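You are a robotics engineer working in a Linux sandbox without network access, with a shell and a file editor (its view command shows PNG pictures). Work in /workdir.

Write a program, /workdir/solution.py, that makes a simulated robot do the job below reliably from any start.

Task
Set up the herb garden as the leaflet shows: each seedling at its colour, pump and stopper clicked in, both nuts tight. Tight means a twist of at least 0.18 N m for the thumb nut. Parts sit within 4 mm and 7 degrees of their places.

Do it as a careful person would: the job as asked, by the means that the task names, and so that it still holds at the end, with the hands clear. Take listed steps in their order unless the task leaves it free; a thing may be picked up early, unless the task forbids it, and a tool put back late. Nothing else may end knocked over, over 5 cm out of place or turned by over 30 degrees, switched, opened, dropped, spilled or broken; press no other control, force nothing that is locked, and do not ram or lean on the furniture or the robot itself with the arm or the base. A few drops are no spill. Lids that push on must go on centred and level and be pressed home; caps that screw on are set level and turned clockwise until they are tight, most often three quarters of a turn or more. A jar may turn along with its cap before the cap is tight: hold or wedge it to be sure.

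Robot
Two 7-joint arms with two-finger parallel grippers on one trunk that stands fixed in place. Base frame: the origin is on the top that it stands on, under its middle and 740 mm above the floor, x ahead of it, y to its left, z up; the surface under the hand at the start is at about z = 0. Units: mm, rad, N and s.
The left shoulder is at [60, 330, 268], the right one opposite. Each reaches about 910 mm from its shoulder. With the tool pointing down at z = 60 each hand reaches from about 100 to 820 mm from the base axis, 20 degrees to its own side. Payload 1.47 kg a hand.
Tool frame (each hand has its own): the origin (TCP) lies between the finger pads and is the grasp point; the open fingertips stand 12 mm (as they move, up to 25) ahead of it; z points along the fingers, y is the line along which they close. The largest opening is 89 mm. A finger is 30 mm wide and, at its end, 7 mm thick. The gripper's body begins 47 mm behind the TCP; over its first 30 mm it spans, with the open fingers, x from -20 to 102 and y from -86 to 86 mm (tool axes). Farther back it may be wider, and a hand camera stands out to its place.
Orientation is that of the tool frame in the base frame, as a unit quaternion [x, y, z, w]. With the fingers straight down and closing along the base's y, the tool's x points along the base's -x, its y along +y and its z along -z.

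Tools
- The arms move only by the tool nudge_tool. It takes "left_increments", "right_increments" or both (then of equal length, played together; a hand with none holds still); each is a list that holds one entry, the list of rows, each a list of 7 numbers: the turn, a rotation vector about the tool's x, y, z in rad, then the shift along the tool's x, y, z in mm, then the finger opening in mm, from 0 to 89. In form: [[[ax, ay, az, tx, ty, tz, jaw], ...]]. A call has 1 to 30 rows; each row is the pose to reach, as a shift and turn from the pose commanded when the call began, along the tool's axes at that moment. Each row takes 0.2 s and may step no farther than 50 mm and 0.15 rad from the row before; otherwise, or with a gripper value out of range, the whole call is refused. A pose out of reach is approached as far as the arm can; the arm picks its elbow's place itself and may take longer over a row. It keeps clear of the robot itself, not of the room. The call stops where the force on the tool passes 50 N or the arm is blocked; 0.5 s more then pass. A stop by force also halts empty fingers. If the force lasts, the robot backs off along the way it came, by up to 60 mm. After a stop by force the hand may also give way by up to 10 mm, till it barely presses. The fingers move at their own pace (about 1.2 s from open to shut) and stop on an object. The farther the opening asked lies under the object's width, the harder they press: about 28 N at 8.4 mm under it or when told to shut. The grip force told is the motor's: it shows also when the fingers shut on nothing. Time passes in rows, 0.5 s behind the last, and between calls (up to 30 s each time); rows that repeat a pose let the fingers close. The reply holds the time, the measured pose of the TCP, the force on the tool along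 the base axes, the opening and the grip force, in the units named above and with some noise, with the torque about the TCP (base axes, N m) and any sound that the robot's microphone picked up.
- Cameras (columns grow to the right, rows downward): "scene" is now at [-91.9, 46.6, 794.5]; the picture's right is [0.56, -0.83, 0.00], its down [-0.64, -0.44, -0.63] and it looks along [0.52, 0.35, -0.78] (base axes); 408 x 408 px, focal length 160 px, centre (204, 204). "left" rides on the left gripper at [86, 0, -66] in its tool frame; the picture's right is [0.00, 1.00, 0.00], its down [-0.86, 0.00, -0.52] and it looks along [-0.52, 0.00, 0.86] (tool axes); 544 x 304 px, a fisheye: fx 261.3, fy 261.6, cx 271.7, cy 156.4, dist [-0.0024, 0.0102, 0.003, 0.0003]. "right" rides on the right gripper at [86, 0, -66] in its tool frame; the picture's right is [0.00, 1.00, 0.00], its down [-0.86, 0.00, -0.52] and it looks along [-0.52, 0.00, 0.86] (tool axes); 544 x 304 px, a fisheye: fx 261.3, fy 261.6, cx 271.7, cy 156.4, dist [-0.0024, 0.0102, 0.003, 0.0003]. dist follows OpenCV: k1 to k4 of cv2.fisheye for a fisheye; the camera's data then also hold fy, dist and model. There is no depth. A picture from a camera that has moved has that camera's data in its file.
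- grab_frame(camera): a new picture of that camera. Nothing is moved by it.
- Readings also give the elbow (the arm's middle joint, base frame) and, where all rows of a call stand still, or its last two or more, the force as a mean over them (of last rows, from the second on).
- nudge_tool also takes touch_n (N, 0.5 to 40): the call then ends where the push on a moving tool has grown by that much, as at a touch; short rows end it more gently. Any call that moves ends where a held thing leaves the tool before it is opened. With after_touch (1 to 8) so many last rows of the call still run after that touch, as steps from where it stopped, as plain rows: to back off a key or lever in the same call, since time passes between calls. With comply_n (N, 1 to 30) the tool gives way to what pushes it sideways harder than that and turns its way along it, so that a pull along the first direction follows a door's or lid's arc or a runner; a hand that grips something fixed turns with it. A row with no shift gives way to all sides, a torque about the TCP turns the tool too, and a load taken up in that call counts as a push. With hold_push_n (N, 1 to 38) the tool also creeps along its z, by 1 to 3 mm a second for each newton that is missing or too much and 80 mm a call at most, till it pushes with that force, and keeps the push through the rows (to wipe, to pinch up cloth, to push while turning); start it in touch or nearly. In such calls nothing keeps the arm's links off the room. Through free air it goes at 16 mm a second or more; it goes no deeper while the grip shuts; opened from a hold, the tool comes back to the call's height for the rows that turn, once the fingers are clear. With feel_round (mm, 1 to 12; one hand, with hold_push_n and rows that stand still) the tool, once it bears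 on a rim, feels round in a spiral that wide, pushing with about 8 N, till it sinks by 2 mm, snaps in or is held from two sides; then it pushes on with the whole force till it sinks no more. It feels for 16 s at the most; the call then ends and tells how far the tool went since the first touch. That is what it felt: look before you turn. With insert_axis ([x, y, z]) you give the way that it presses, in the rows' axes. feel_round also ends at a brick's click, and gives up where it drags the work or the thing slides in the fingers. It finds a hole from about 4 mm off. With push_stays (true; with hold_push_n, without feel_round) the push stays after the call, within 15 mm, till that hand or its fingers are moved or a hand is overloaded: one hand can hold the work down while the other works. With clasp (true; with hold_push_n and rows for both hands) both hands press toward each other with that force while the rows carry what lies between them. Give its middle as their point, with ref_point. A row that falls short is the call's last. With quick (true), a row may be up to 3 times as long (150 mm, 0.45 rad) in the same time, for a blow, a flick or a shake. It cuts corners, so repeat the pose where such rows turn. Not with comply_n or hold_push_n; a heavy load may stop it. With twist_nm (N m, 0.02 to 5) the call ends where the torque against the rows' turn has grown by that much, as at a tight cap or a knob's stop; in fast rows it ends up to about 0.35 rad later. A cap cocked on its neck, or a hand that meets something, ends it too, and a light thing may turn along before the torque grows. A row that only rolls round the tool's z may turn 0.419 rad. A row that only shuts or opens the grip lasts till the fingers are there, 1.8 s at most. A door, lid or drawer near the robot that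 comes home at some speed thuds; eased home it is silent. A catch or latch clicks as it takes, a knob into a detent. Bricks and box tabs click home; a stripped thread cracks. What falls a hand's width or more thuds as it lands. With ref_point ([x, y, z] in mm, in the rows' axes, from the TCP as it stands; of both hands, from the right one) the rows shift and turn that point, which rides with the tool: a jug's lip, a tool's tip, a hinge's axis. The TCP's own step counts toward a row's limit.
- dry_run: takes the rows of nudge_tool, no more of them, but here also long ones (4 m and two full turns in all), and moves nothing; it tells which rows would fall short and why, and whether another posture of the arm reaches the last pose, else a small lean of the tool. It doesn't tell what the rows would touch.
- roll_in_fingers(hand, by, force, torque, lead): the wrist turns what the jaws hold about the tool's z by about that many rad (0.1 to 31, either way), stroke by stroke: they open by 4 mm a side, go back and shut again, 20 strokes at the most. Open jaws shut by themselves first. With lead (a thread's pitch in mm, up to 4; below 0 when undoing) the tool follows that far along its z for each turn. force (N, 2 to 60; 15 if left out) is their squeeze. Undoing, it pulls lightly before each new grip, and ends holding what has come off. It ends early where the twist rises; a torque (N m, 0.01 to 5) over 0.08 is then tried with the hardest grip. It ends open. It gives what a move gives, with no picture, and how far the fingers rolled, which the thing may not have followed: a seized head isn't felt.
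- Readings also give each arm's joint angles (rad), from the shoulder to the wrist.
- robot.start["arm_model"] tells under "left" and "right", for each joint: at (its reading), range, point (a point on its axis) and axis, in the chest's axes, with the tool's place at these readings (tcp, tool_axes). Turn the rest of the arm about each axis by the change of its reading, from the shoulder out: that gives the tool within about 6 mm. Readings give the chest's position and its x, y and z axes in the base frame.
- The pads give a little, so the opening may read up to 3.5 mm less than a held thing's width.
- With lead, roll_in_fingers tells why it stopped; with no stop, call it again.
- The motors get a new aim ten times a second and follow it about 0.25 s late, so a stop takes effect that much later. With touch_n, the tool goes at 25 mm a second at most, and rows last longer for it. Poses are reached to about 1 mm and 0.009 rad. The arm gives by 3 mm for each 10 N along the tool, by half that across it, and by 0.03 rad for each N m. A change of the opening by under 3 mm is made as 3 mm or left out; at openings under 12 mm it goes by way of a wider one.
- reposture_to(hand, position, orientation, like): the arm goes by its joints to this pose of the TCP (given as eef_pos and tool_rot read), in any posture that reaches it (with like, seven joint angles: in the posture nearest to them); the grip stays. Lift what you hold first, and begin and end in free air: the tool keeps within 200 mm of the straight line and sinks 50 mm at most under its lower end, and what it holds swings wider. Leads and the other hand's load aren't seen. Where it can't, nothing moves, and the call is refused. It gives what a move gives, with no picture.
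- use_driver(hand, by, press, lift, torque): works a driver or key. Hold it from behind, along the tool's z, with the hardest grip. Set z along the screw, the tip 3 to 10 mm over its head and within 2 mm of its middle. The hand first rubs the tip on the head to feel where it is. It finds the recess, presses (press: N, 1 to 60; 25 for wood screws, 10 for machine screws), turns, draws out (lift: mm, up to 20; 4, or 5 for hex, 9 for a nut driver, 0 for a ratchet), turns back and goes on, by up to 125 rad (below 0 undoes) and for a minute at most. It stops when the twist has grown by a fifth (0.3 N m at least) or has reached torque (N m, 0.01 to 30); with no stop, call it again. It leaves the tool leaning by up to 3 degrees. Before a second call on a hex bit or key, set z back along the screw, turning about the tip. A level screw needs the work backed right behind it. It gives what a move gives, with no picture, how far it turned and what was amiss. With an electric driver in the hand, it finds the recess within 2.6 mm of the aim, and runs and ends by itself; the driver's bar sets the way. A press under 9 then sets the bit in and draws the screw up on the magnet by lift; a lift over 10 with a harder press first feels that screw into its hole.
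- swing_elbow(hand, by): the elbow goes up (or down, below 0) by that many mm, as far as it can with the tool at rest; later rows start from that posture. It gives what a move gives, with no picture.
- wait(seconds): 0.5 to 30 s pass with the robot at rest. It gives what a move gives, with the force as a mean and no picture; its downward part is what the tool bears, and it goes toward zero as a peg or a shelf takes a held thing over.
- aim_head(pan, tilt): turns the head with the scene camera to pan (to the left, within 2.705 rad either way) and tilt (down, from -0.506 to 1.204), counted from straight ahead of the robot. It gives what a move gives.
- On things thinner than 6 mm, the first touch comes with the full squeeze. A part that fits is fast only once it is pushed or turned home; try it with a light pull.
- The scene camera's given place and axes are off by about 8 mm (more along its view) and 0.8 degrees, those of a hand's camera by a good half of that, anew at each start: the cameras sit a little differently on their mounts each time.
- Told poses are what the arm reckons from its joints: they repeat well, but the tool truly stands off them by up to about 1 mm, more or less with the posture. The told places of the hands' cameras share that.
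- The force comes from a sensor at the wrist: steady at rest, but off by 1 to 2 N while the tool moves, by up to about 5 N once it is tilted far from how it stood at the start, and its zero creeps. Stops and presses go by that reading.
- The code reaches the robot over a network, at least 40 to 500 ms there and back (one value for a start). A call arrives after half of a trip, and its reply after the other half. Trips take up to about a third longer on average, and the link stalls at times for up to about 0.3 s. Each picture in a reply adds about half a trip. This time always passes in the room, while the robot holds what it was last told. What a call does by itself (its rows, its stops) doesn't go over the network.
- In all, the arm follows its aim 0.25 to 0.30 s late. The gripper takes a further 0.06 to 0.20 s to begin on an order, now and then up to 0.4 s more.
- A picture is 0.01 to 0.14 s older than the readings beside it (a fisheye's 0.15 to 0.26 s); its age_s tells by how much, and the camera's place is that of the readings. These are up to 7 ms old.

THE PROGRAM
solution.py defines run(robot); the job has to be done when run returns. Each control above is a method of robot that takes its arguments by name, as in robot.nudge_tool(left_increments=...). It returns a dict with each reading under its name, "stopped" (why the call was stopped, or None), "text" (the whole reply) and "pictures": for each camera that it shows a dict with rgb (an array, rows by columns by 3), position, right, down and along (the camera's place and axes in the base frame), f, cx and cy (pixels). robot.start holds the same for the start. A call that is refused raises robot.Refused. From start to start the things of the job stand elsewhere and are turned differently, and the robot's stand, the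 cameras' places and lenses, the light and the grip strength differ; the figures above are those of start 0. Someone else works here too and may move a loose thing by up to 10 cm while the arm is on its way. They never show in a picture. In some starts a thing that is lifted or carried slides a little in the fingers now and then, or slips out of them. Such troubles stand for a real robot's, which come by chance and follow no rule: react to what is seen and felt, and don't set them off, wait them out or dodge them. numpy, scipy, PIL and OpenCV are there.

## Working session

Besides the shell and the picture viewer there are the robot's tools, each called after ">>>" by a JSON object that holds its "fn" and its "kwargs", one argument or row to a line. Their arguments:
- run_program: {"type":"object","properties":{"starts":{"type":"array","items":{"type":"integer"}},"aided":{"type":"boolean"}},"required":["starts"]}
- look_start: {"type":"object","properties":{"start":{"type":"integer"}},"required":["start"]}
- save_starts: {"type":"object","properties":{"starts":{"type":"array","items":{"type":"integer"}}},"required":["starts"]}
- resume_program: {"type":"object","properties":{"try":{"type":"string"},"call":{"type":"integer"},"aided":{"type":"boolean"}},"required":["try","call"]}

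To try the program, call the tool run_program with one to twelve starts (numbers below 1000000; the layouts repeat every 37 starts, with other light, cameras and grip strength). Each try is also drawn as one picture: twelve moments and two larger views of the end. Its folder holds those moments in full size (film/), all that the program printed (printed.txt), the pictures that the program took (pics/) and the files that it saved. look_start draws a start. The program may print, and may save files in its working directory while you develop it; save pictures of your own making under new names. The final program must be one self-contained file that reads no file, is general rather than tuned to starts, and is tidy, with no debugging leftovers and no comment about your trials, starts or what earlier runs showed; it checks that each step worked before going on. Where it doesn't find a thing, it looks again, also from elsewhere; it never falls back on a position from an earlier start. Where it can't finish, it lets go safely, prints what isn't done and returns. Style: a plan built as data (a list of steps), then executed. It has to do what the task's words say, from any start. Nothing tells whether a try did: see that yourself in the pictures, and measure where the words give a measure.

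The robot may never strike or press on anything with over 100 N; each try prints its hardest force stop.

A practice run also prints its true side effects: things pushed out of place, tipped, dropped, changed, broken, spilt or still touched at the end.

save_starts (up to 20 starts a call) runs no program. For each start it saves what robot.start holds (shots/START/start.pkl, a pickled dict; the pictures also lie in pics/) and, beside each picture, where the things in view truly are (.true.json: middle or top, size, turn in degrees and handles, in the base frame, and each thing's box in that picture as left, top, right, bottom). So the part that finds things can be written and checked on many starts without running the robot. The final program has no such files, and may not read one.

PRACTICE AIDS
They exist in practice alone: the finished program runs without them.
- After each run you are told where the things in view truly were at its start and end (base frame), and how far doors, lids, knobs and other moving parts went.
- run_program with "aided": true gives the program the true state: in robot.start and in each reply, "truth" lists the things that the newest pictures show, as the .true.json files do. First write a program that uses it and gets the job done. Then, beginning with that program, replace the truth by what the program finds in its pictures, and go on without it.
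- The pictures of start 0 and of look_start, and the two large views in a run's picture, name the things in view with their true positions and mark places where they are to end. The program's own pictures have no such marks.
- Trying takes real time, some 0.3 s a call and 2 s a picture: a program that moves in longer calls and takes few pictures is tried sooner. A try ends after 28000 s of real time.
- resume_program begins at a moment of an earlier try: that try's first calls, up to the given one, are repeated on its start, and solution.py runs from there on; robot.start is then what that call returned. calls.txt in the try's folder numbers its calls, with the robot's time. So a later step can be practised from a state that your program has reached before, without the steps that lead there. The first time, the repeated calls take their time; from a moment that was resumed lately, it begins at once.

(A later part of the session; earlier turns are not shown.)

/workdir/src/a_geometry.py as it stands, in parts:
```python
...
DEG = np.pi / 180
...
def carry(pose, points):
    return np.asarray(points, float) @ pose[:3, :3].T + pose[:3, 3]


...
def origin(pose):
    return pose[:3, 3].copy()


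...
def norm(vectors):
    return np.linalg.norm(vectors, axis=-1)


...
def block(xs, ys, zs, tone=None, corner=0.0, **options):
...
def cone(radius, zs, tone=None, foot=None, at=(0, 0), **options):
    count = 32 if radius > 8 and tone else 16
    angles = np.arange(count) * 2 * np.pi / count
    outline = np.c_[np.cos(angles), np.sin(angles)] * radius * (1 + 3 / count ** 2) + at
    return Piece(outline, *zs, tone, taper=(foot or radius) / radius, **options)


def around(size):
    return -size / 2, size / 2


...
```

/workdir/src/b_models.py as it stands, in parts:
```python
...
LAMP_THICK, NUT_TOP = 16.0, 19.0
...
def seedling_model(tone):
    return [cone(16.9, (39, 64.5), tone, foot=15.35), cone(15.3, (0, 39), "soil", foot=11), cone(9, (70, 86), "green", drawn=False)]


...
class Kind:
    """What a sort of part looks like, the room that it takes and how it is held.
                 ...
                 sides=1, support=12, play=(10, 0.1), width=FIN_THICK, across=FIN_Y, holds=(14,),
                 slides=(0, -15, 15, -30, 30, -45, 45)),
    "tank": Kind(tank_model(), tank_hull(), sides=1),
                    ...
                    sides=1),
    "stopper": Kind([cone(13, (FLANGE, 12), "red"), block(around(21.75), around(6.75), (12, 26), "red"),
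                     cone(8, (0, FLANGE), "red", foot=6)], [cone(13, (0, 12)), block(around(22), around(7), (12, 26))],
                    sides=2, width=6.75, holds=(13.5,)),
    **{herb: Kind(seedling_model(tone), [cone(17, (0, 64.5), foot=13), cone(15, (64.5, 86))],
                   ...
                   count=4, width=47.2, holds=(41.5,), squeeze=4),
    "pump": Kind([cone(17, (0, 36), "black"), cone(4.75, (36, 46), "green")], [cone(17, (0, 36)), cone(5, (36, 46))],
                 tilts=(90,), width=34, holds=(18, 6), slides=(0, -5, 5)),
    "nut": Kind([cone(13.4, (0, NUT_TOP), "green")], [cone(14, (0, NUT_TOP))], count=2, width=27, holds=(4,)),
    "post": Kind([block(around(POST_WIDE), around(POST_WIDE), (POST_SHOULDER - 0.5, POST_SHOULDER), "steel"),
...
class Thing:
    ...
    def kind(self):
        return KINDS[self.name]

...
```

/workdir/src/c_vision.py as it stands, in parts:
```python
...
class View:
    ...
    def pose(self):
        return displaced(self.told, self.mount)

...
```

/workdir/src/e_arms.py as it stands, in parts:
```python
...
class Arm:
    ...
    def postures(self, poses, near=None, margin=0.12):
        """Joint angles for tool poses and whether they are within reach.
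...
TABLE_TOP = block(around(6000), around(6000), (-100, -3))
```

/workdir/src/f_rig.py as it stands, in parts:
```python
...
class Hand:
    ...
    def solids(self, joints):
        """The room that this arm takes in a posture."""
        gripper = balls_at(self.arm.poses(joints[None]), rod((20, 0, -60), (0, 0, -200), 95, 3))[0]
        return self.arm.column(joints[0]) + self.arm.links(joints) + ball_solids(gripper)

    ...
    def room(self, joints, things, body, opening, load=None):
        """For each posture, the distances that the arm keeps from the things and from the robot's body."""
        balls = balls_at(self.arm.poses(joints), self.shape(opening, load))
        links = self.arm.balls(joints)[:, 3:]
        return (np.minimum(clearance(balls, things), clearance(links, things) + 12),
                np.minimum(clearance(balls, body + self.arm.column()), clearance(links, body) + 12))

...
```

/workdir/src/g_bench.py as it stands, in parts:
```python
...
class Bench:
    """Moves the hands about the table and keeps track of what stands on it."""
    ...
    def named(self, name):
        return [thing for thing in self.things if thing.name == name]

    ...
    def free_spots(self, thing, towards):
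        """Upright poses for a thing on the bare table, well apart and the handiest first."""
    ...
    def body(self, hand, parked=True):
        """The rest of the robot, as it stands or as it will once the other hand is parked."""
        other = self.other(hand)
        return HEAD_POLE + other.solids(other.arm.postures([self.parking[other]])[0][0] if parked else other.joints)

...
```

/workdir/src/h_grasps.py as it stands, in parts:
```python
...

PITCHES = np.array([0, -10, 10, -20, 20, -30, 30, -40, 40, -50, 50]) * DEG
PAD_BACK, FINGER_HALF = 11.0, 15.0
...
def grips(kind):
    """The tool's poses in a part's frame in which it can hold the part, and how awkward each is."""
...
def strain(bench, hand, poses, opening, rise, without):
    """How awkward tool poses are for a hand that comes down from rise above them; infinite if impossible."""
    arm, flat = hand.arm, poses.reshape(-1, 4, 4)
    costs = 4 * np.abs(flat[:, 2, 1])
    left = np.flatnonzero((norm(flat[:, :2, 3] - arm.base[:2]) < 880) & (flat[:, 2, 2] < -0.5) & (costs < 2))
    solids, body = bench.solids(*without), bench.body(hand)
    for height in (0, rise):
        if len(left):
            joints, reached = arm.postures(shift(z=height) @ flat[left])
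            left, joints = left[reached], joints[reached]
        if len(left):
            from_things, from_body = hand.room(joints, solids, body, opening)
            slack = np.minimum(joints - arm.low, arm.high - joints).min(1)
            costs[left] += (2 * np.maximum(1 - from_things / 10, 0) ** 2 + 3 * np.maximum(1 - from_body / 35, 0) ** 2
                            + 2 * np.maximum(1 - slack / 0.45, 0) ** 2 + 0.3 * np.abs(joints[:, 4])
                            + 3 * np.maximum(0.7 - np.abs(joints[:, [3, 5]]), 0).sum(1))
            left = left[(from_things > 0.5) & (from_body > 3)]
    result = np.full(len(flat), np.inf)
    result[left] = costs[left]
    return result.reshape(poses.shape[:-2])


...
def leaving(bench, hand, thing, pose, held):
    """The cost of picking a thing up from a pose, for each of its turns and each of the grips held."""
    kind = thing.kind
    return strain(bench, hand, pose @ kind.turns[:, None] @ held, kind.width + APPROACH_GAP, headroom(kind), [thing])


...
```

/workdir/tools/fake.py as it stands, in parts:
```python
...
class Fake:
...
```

```bash
cd /workdir; cat >> tools/dev.py <<'E'
def cached_bench(k):
    import base64
    exec(open('/workdir/tools/fake.py').read(),globals())
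    f=sorted(glob.glob(f'/workdir/runs/*_start{k}/cache.txt'))[-1]
    poses,mounts,spots=pickle.loads(base64.b64decode(list(eval('{'+open(f).read()+'}').values())[0]))[:3]
    b=Bench(Fake(k%37)); b.unexplored=[]; b.spots=spots.astype(float)
    for t,p in zip(b.things,poses): t.pose=p
    return b
E
cat > /tmp/a.py <<'E'
exec(open('/workdir/tools/dev.py').read())
b=cached_bench(3); p=b.named('pump')[0]; print(p.pose); G,c=grips(p.kind); print(len(G))
for h in b.hands:
    L=leaving(b,h,p,p.pose,G); print(h.side,np.isfinite(L).sum(),L.min())
print(len(list(b.free_spots(p,np.array([180,181,0])))))
print([(t.name,origin(t.pose)) for t in b.things if norm(t.middle-p.middle)<200])
print([(round(np.degrees(np.arcsin(g[0,2]))),g[:3,3].round(0)) for g in G if abs(g[0,2])>.6])
E
python3 /tmp/a.py
```

```text
[[   0.      0.53   -0.85  326.93]
 [  -0.      0.85    0.53 -159.35]
 [   1.      0.      0.     17.2 ]
 [   0.      0.      0.      1.  ]]
66
left 1 4.5058109625948894
right 1 2.223900458028259
30
[('stopper', array([ 356.77, -212.22,    0.  ])), ('sage', array([ 289.43, -255.93,    1.36])), ('basket', array([ 171.95, -217.43,    0.  ])), ('pump', array([ 326.93, -159.35,   17.2 ])), ('nut', array([ 394.92, -159.55,    0.  ])), ('nut', array([ 479.15, -144.9 ,    0.  ]))]
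[(-40, array([ 8.,  0., 46.])), (40, array([-8.,  0., 46.])), (-50, array([10.,  0., 45.])), (50, array([-10.,   0.,  45.])), (-40, array([ 3.,  0., 46.])), (40, array([-13.,   0.,  46.])), (-50, array([ 5.,  0., 45.])), (50, array([-15.,   0.,  45.])), (-40, array([13.,  0., 46.])), (40, array([-3.,  0., 46.])), (-50, array([15.,  0., 45.])), (50, array([-5.,  0., 45.])), (-40, array([ 8.,  0., 34.])), (40, array([-8.,  0., 34.])), (-50, array([10.,  0., 33.])), (50, array([-10.,   0.,  33.])), (-40, array([ 3.,  0., 34.])), (40, array([-13.,   0.,  34.])), (-50, array([ 5.,  0., 33.])), (50, array([-15.,   0.,  33.])), (-40, array([13.,  0., 34.])), (40, array([-3.,  0., 34.])), (-50, array([15.,  0., 33.])), (50, array([-5.,  0., 33.]))]
```

```bash
cd /workdir; python3 - <<'E'
p='/workdir/src/h_grasps.py'; s=open(p).read()
s=s.replace("PITCHES = np.array([0, -10, 10, -20, 20, -30, 30, -40, 40, -50, 50]) * DEG","PITCHES = np.arange(-60, 61, 10) * DEG").replace("(flat[:, 2, 2] < -0.5)","(flat[:, 2, 2] < -0.4)")
open(p,'w').write(s)
p='/workdir/src/b_models.py'; s=open(p).read()
s=s.replace('''Kind([cone(17, (0, 36), "black"), cone(4.75, (36, 46), "green")], [cone(17, (0, 36)), cone(5, (36, 46))],
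                 tilts=(90,), width=34,''','''Kind([cone(16.4, (0, 34.5), "black"), cone(4.75, (34.5, 45.3), "green")], [cone(16.6, (0, 35)), cone(5, (35, 46))],
                 tilts=(90,), width=33.6,''')
s=s.replace('''block(around(21.75), around(6.75), (12, 26), "red")''','''block(around(20), around(7.75), (12, 25.5), "red")''').replace("block(around(22), around(7), (12, 26))","block(around(21), around(8), (12, 26))").replace("sides=2, width=6.75, holds=(13.5,))","sides=2, width=8, holds=(13.5,))")
s=s.replace('''[cone(16.9, (39, 64.5), tone, foot=15.35), cone(15.3, (0, 39), "soil", foot=11)''','''[cone(16.9, (39.5, 64), tone, foot=15.8), cone(15.5, (0, 39.5), "soil", foot=11)''')
s=s.replace("slides=(0, -15, 15, -30, 30, -45, 45))","slides=(0, -15, 15, -30, 30, -42, 42, -54, 54))")
s=s.replace('''Kind([cone(13.4, (0, NUT_TOP), "green")], [cone(14, (0, NUT_TOP))], count=2, width=27,''','''Kind([cone(13.3, (NUT_TOP - 4, NUT_TOP), "green"), cone(12, (0, NUT_TOP - 4), "green")], [cone(14, (0, NUT_TOP))],
                count=2, width=27.4,''')
open(p,'w').write(s)
E
cat > /tmp/a.py <<'E'
exec(open('/workdir/tools/dev.py').read())
b=cached_bench(3); p=b.named('pump')[0]; G,c=grips(p.kind); h=b.hands[1]
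for t in (0,12):
  P=p.pose@p.kind.turns[t]@G; ok=(P[:,2,2]<-.4); j,r=h.arm.postures(P[ok]); a,bb=h.room(j,b.solids(p),b.body(h),50); tb=h.room(j,[TABLE_TOP],[],50)[0]
  for g,Q,x,y,z,rr in list(zip(G[ok],P[ok],a,bb,tb,r)):
    if z>0: print(t,round(np.degrees(np.arcsin(g[0,2]))),'camlow' if Q[2,0]<0 else 'camhigh',carry(g,(0,0,13)).round(0),rr,round(x),round(y),round(z))
E
python3 /tmp/a.py; sed -i "s/^  tune('pump'.*//; s/^  tune('stopper'.*//; s/^  tune('nut'.*/  tune('nut',lambda x,n:[cone(x[0],(x[1]-x[3],x[1]),'green'),cone(x[2],(x[4],x[1]-x[3]),'green')],[13.3,19,12,4,0])/" /tmp/dims.py; python3 /tmp/dims.py a
```

```text
0 -60 camlow [ 0.  0. 37.] True -1 40 4
0 -50 camlow [ 0.  0. 37.] True -8 40 3
0 -60 camlow [ 5.  0. 37.] True -1 40 9
0 -50 camlow [ 5.  0. 37.] True -7 40 8
0 -60 camlow [ 0.  0. 25.] True -2 40 4
0 -50 camlow [ 0.  0. 25.] True -2 40 3
0 -60 camlow [ 5.  0. 25.] True 1 40 9
0 -50 camlow [ 5.  0. 25.] True -1 40 8
12 30 camhigh [-0.  0. 35.] True -10 40 2
12 40 camhigh [-0.  0. 36.] True -7 40 2
12 50 camhigh [-0.  0. 37.] True -8 40 3
12 60 camhigh [-0.  0. 37.] True -1 40 4
12 30 camhigh [-5.  0. 35.] True -10 40 7
12 40 camhigh [-5.  0. 36.] True -7 40 7
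12 50 camhigh [-5.  0. 37.] True -7 40 8
12 60 camhigh [-5.  0. 37.] True -1 40 9
12 30 camhigh [-0.  0. 23.] True -10 40 2
12 40 camhigh [-0.  0. 24.] True -10 40 2
12 50 camhigh [-0.  0. 25.] True -2 40 3
12 60 camhigh [-0.  0. 25.] True -2 40 4
12 30 camhigh [-5.  0. 23.] True -9 40 7
12 40 camhigh [-5.  0. 24.] True -6 40 7
12 50 camhigh [-5.  0. 25.] True 1 40 8
12 60 camhigh [-5.  0. 25.] True 2 40 9
nut 8 0.5287265013783621
nut [11.3 20.  13.   3.   1. ] 0.6883893294351193
```

```bash
cd /workdir; ls; wc -l src/*.py dev/*.py tools/*.py; cat src/a_geometry.py src/b_models.py
```

```text
dev
pics
runs
shots
solution.py
src
start0
tools
   184 src/a_geometry.py
   216 src/b_models.py
   275 src/c_vision.py
   176 src/d_finding.py
   111 src/e_arms.py
   192 src/f_rig.py
   201 src/g_bench.py
   119 src/h_grasps.py
   107 src/i_job.py
   115 src/j_steps.py
     1 dev/arm3.py
    40 dev/base0.py
    52 dev/exp1.py
    31 dev/exp2.py
    15 dev/exp3.py
     8 dev/exp4.py
    11 dev/exp5.py
    83 dev/kin0.py
    17 dev/notes.py
    13 dev/quick.py
    26 dev/record.py
    43 tools/ba.py
     6 tools/build.py
    89 tools/dev.py
     8 tools/ev.py
    21 tools/fake.py
    47 tools/geo.py
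    10 tools/lay.py
    14 tools/mont.py
  2231 total
"""Assembles the indoor herb garden in the order of its leaflet.

The hand cameras find every part by matching a model of it to their pictures.
Each part is picked up, checked in the fingers, set in its place and checked again.
Lengths are in mm, angles in rad and forces in N; a pose is a 4 x 4 matrix.
"""
import contextlib
import copy
import functools
import itertools
from dataclasses import dataclass, field

import cv2
import numpy as np
from scipy import ndimage
from scipy.spatial.transform import Rotation

DEG = np.pi / 180
UP = np.array([0.0, 0.0, 1.0])


# ---------------------------------------------------------------- geometry

def pose_of(point=(0, 0, 0), rotation=None):
    pose = np.eye(4)
    pose[:3, 3] = point
    if rotation is not None:
        pose[:3, :3] = rotation
    return pose


def shift(x=0.0, y=0.0, z=0.0):
    return pose_of((x, y, z))


def spin(x=0.0, y=0.0, z=0.0):
    return pose_of(rotation=Rotation.from_rotvec([x, y, z]).as_matrix())


def standing(point, yaw=0.0):
    return pose_of(point) @ spin(z=yaw)


def inverse(pose):
    return pose_of(-pose[:3, :3].T @ pose[:3, 3], pose[:3, :3].T)


def carry(pose, points):
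    return np.asarray(points, float) @ pose[:3, :3].T + pose[:3, 3]


def raised(pose, height):
    return shift(z=height) @ pose


def origin(pose):
    return pose[:3, 3].copy()


def heading(pose):
    return np.arctan2(pose[1, 0], pose[0, 0])


def lean(pose):
    return np.arccos(np.clip(pose[2, 2], -1, 1))


def turn_between(a, b):
    """The rotation vector from pose a to pose b, in a's axes."""
    return Rotation.from_matrix(a[:3, :3].T @ b[:3, :3]).as_rotvec()


def displaced(pose, step):
    """The pose after a shift step[:3] and a turn step[3:] in its own axes."""
    return pose @ pose_of(step[:3], Rotation.from_rotvec(step[3:6]).as_matrix())


def norm(vectors):
    return np.linalg.norm(vectors, axis=-1)


def unit(vectors):
    return vectors / np.maximum(norm(vectors), 1e-9)[..., None]


def wrap(angle):
    return (angle + np.pi) % (2 * np.pi) - np.pi


def tool_down(point, yaw, pitch=0.0):
    """A tool pose whose camera faces along yaw; pitch swings the fingers the same way."""
    return standing(point, yaw) @ spin(y=np.pi - pitch)


class Piece:
    """A convex prism or cone: the unit from which models, obstacles and the gripper are made.

    tone names its colour; a hollow piece is an opening in the solid piece listed before it.
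    """

    def __init__(self, outline, low, high, tone=None, taper=1.0, hollow=False, drawn=True, pose=None):
        outline = np.asarray(outline, float)
        middle, count = outline.mean(0), len(outline)
        bottom = np.c_[middle + (outline - middle) * taper, np.full(count, low)]
        top = np.c_[outline, np.full(count, high)]
        if pose is not None:
            bottom, top = carry(pose, bottom), carry(pose, top)
        after = np.roll(np.arange(count), -1)
        axis = UP if pose is None else pose[:3, 2]
        self.normals = np.vstack([unit(np.cross(top[after] - top, top - bottom)), -axis, axis])
        self.offsets = np.sum(self.normals * np.vstack([top, bottom[0], top[0]]), 1)
        sides = np.arange(count)
        self.starts = np.vstack([top, bottom[after], bottom[after]])
        self.ends = np.vstack([top[after], bottom, top[after]])
        self.faces = np.vstack([np.c_[np.full(count, count + 1), sides],
                                np.c_[np.full(count, count), sides], np.c_[sides, after]])
        self.corners = np.vstack([bottom, top])
        self.tone, self.hollow, self.drawn, self.count = tone, hollow, drawn and tone is not None, count

    def placed(self, pose):
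        moved = copy.copy(self)
        moved.normals = self.normals @ pose[:3, :3].T
        moved.offsets = self.offsets + moved.normals @ pose[:3, 3]
        moved.starts, moved.ends, moved.corners = (carry(pose, p) for p in (self.starts, self.ends, self.corners))
        return moved

    def distance(self, points):
        """A lower bound on the distance of points from the piece, negative inside."""
        return (points @ self.normals.T - self.offsets).max(-1)

    def crossing(self, eye, rays):
        """Where the lines eye + t * ray enter and leave the piece."""
        room = self.offsets - self.normals @ eye
        speed = rays @ self.normals.T
        time = room / np.where(np.abs(speed) < 1e-9, 1e-9, speed)
        return np.where(speed < -1e-9, time, -np.inf).max(-1), np.where(speed >= -1e-9, time, np.inf).min(-1)

    def outline(self, eye, spacing):
        """Points on the silhouette seen from eye, and the silhouette's direction at each."""
        facing = self.normals @ eye > self.offsets
        if self.hollow:
            facing[:self.count] = ~facing[:self.count]
        first, second = facing[self.faces[:, 0]], facing[self.faces[:, 1]]
        chosen = first != second
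        if self.hollow:
            chosen[2 * self.count:] = False
        starts, runs = self.starts[chosen], (self.ends - self.starts)[chosen]
        sense = np.where(first[chosen] != self.hollow, 1.0, -1.0)
        lengths = norm(runs)
        reach = np.cumsum(lengths)
        if not len(reach):
            return np.zeros((0, 3)), np.zeros((0, 3))
        along = np.arange(spacing / 2, reach[-1], spacing)
        index = np.searchsorted(reach, along)
        share = 1 - (reach[index] - along) / lengths[index]
        return starts[index] + runs[index] * share[:, None], unit(runs[index]) * sense[index, None]


def block(xs, ys, zs, tone=None, corner=0.0, **options):
    (x0, x1), (y0, y1) = sorted(xs), sorted(ys)
    outline = []
    for k, (x, y) in enumerate([(x1 - corner, y1 - corner), (x0 + corner, y1 - corner),
                                (x0 + corner, y0 + corner), (x1 - corner, y0 + corner)]):
        for angle in (k + np.linspace(0, 1, 4 if corner else 1)) * np.pi / 2:
            outline.append((x + corner * np.cos(angle), y + corner * np.sin(angle)))
    return Piece(outline, *sorted(zs), tone, **options)


def cone(radius, zs, tone=None, foot=None, at=(0, 0), **options):
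    count = 32 if radius > 8 and tone else 16
    angles = np.arange(count) * 2 * np.pi / count
    outline = np.c_[np.cos(angles), np.sin(angles)] * radius * (1 + 3 / count ** 2) + at
    return Piece(outline, *zs, tone, taper=(foot or radius) / radius, **options)


def around(size):
    return -size / 2, size / 2


def line_of(start, end, step, turn_step):
    """Evenly spaced poses on the straight way from start to end, without start."""
    run, turn = origin(end) - origin(start), turn_between(start, end)
    count = int(max(1, np.ceil(norm(run) / step), np.ceil(norm(turn) / turn_step)))
    return [shift(*run * k / count) @ start @ spin(*turn * k / count) for k in range(1, count + 1)]
# ---------------------------------------------------------------- the kit

SHADES = {
    "wood": [(124, 98, 73), (80, 62, 45), (165, 135, 105)],
    "white": [(195, 196, 192), (140, 140, 138)],
    "grey": [(72, 75, 79), (100, 101, 105)],
    "black": [(32, 30, 28), (16, 15, 14)],
    "green": [(63, 115, 68), (46, 62, 32), (75, 98, 56), (117, 149, 121)],
    "yellow": [(160, 134, 45), (104, 80, 24), (105, 80, 42)],
    "blue": [(47, 53, 75), (62, 66, 83), (125, 140, 187)],
    "purple": [(62, 40, 60), (153, 128, 185)],
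    "red": [(145, 52, 43), (85, 35, 28)],
    "soil": [(34, 23, 14)],
}
TONES = {"shade": (120, 114, 107), "steel": (120, 120, 124), "mirror": (90, 76, 60),
         **{tone: shades[0] for tone, shades in SHADES.items()}}
LOOKS = {"white": ("white", "grey"), "shade": ("white", "grey"), "steel": ("white", "grey", "blue"),
         "mirror": ("grey",), "grey": ("grey", "black", "blue"), "black": ("black", "grey"), "soil": ("soil", "black", "grey")}
WOOD = np.array(TONES["wood"], float)

HERBS = {"basil": "green", "thyme": "yellow", "mint": "blue", "sage": "purple"}
HOLES = {"basil": (-98.0, 2.0), "thyme": (-40.0, 2.0), "mint": (18.0, 2.0), "sage": (76.0, 2.0)}
RING_X, TANK_FLOOR, LEDGE, TANK_RIM = 120.0, 4.0, 60.0, 70.0
SOCKET_X, SOCKET_FLOOR, SOCKET_TOP = 164.0, 6.0, 60.0
DECK_THICK, FIN_Y, FIN_THICK, FIN_TOP, STOPPER_X = 6.0, 41.6, 11.8, 24.0, 122.0
FLANGE, BASKET_RIM, BASKET_TOP, BASKET_FLOOR = 9.0, 40.0, 51.0, 3.0
POST_WIDE, POST_SHOULDER, POST_TOP = 16.0, 190.0, 218.0
LAMP_THICK, NUT_TOP = 16.0, 19.0
ENDS = (-1, 1)


def white_block(xs, ys, height, corner=0.0):
    """A white block of which only the top's outline is reliable, as its sides lie in shade."""
    return [block(xs, ys, (height - 0.5, height), "white", corner),
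            block(xs, ys, (0, height - 0.5), "shade", corner, drawn=False)]


def tank_model():
    inside = around(294), around(108.4)
    pieces = []
    for piece in white_block(around(299.5), around(114.7), TANK_RIM, 7.5):
        pieces += [piece, block(*inside, (TANK_FLOOR, TANK_RIM), corner=5, hollow=True)]
    pieces += [block(*inside, (0, TANK_FLOOR + 0.1), "white", drawn=False),
               cone(21, (TANK_FLOOR, 12.2), "green", at=(RING_X, 0)),
               cone(17.85, (TANK_FLOOR, 12.2), "green", at=(RING_X, 0), hollow=True)]
    for end in ENDS:
        pieces += white_block((end * 150, end * 178), around(28), SOCKET_TOP)
    return pieces


def deck_model():
    plate = (0, DECK_THICK)
    pieces = [block(around(290), around(106), plate, "grey"), cone(9.5, plate, "grey", at=(STOPPER_X, 0), hollow=True)]
    pieces += [cone(20, plate, "grey", at=hole, hollow=True) for hole in HOLES.values()]
    pieces += [block(around(139), np.add(FIN_Y, around(FIN_THICK)), (DECK_THICK, FIN_TOP), "grey")]
    return pieces + [block(np.add(HOLES[herb][0], around(46.3)), (-47.25, -29), (DECK_THICK, DECK_THICK + 0.2), tone)
                     for herb, tone in HERBS.items()]


def lamp_model():
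    top = (LAMP_THICK, LAMP_THICK + 0.1)
    return [*white_block(around(360), around(46), LAMP_THICK), block(around(259), around(22.75), top, "green"),
            *(cone(4, top, "black", at=(end * SOCKET_X, 0)) for end in ENDS)]


def seedling_model(tone):
    return [cone(16.9, (39.5, 64), tone, foot=15.8), cone(15.5, (0, 39.5), "soil", foot=11), cone(9, (70, 86), "green", drawn=False)]


def leaflet_model():
    slope = spin(y=-np.pi / 3)
    return [block((0, 297), around(420), (-1, 0), "white", pose=slope),
            *(block((x, x + 30), around(420), (-2, -1), "white", pose=slope, drawn=False) for x in (0, 130, 267))]


def tank_hull():
    walls = [block(around(300), (end * 54.2, end * 57.5), (0, TANK_RIM)) for end in ENDS]
    walls += [block((end * 147, end * 150), around(115), (0, TANK_RIM)) for end in ENDS]
    return walls + [block((end * 150, end * 178), around(28), (0, SOCKET_TOP)) for end in ENDS]


@dataclass(eq=False)
class Kind:
    """What a sort of part looks like, the room that it takes and how it is held.

    sides counts the turns about z that look alike; 0 stands for round. It is looked for upright on a
    support, with some play in height and lean, or fallen over by one of the tilts. The fingers close along
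    its y on a width about y = across, with their tips at one of the heights holds and slides along x.
    """
    model: list
    hull: list
    count: int = 1
    sides: int = 0
    support: float = 0.0
    play: tuple = (0.0, 0.0)
    tilts: tuple = ()
    width: float = 0.0
    across: float = 0.0
    holds: tuple = ()
    slides: tuple = (0,)
    squeeze: float = 10.0

    def __post_init__(self):
        self.corners = np.vstack([piece.corners for piece in self.hull])
        self.height = self.corners[:, 2].max()
        self.reach = norm(self.corners[:, :2]).max()
        self.turns = np.array([spin(z=2 * np.pi * k / (self.sides or 24)) for k in range(self.sides or 24)])

    def fallen(self, tilt):
        """Its pose when it has tipped over and lies on the table at the origin."""
        pose = spin(y=-tilt * DEG) @ shift(z=-self.height / 2)
        return raised(pose, -carry(pose, self.corners)[:, 2].min())


KINDS = {
    "lamp": Kind(lamp_model(), [block(around(360), around(46), (0, LAMP_THICK))],
                 sides=2, support=12, play=(10, 0.15), width=46, holds=(2.5, 6, 9), slides=(0, -25, 25)),
    "deck": Kind(deck_model(), [block(around(290), around(106), (0, DECK_THICK)),
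                                block(around(140), np.add(FIN_Y, around(FIN_THICK)), (0, FIN_TOP))],
                 sides=1, support=12, play=(10, 0.1), width=FIN_THICK, across=FIN_Y, holds=(14,),
                 slides=(0, -15, 15, -30, 30, -42, 42, -54, 54)),
    "tank": Kind(tank_model(), tank_hull(), sides=1),
    "carton": Kind([*(block(around(126), around(388), (z, z + 1), tone, drawn=False) for z, tone in ((0, "white"), (152, "green"))),
                    block(around(126), around(388), (0, 153), "green")], [block(around(140), around(410), (0, 160))], sides=2),
    "leaflet": Kind(leaflet_model(), [Piece([(-5, 0), (200, 0), (157, 266), (145, 266)], *around(434), pose=spin(x=np.pi / 2))],
                    sides=1),
    "stopper": Kind([cone(13, (FLANGE, 12), "red"), block(around(20), around(7.75), (12, 25.5), "red"),
                     cone(8, (0, FLANGE), "red", foot=6)], [cone(13, (0, 12)), block(around(21), around(8), (12, 26))],
                    sides=2, width=8, holds=(13.5,)),
    **{herb: Kind(seedling_model(tone), [cone(17, (0, 64.5), foot=13), cone(15, (64.5, 86))],
                  support=2, play=(1, 0), width=32.5, holds=(51.5,), squeeze=3) for herb, tone in reversed(HERBS.items())},
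    "basket": Kind([cone(23.6, (BASKET_RIM, BASKET_TOP), "black"), cone(19.5, (0, BASKET_RIM), "black", foot=14)],
                   [cone(23.6, (BASKET_RIM, BASKET_TOP)), cone(20, (0, BASKET_RIM), foot=14)],
                   count=4, width=47.2, holds=(41.5,), squeeze=4),
    "pump": Kind([cone(16.4, (0, 34.5), "black"), cone(4.75, (34.5, 45.3), "green")], [cone(16.6, (0, 35)), cone(5, (35, 46))],
                 tilts=(90,), width=33.6, holds=(18, 6), slides=(0, -5, 5)),
    "nut": Kind([cone(13.3, (NUT_TOP - 4, NUT_TOP), "green"), cone(12, (0, NUT_TOP - 4), "green")], [cone(14, (0, NUT_TOP))],
                count=2, width=27.4, holds=(4,)),
    "post": Kind([block(around(POST_WIDE), around(POST_WIDE), (POST_SHOULDER - 0.5, POST_SHOULDER), "steel"),
                  block(around(POST_WIDE), around(POST_WIDE), (0, POST_SHOULDER - 0.5), "mirror"),
                  cone(3, (POST_SHOULDER, POST_TOP), "steel", drawn=False)],
                 [block(around(POST_WIDE), around(POST_WIDE), (0, POST_SHOULDER)), cone(3, (POST_SHOULDER, POST_TOP))],
                 count=2, sides=4, support=6, width=POST_WIDE, holds=(158, 168)),
}


@dataclass(eq=False)
class Thing:
    """One part or fixture. Once it is fitted to a base, seat is its pose in that base's frame."""
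    name: str
    pose: np.ndarray = None
    base: "Thing" = None
    seat: np.ndarray = None

    @property
    def kind(self):
        return KINDS[self.name]

    @property
    def middle(self):
        return carry(self.pose, (0, 0, self.kind.height / 2))


# ---------------------------------------------------------------- the gripper

CAMERA = pose_of((86, 0, -66)) @ spin(y=-0.5435) @ spin(z=np.pi / 2)


def finger_tips(opening):
    """How far the fingertips stand ahead of the TCP."""
    return 12 + 13 * np.sqrt(max(0.0, 1 - (opening / 89) ** 2))


def finger_pieces(opening):
    """The fingers as they hide things from the hand's own camera."""
    tip, inner = finger_tips(opening), opening / 2
    pieces = []
    for side in ENDS:
        pieces += [block((-16.5, 16.5), (side * (inner - 0.5), side * (inner + 8.5)), (tip - 22, tip + 1)),
                   block((-17, 17), (side * (inner - 0.5), side * (inner + 14)), (tip - 64, tip - 18)),
                   block((-17, 17), (side * (inner - 2), side * (inner + 24)), (tip - 70, tip - 34))]
    return pieces


def shell(xs, ys, zs, spacing):
    """Points on the surface of a box, as balls of no radius."""
    axes = [np.linspace(low, high, int(np.ceil(abs(high - low) / spacing)) + 1) for low, high in (xs, ys, zs)]
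    grid = np.stack(np.meshgrid(*axes, [0.0], indexing="ij"), -1)[..., 0, :]
    outer = np.ones(grid.shape[:3], bool)
    outer[1:-1, 1:-1, 1:-1] = False
    return grid[outer]


def rod(start, end, radius, count):
    return np.c_[np.linspace(start, end, count), np.full(count, radius)]


@functools.cache
def gripper_balls(opening):
    """The gripper's shape as rows of x, y, z and radius in the tool frame."""
    tip, inner = finger_tips(opening), opening / 2
    knuckle = (0, 44 + 0.385 * opening, tip - 67 - 0.145 * opening)
    half = np.vstack([shell(around(30), (inner, inner + 7.3), (tip - 20, tip), 8),
                      shell(around(30), (inner + 4, inner + 13), (tip - 46, tip - 28), 15),
                      rod((0, inner + 11, tip - 47), knuckle, 9, 5), rod(knuckle, (0, 45, -82), 9, 3)])
    return np.vstack([half, half * (1, -1, 1, 1),
                      shell((-23, 31), around(104), (-75, -47), 15), shell((-34, 36), around(100), (-150, -92), 20),
                      shell((-58, -33), around(32), (-119, -82), 16), shell((80, 111), around(28), (-96, -65), 15),
                      rod((38, 0, -120), (85, 0, -88), 9, 4), rod((0, 0, -170), (0, 0, -250), 46, 3)])


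def part_balls(kind):
    """Points on the edges of a part's hull, for checking its way while it is carried."""
    points = [np.linspace(a, b, int(norm(b - a) / 25) + 2) for piece in kind.hull
              for a, b in zip(piece.starts, piece.ends) if piece.count == 4 or norm(b - a) > 9]
    return np.pad(np.vstack(points), ((0, 0), (0, 1)))
```

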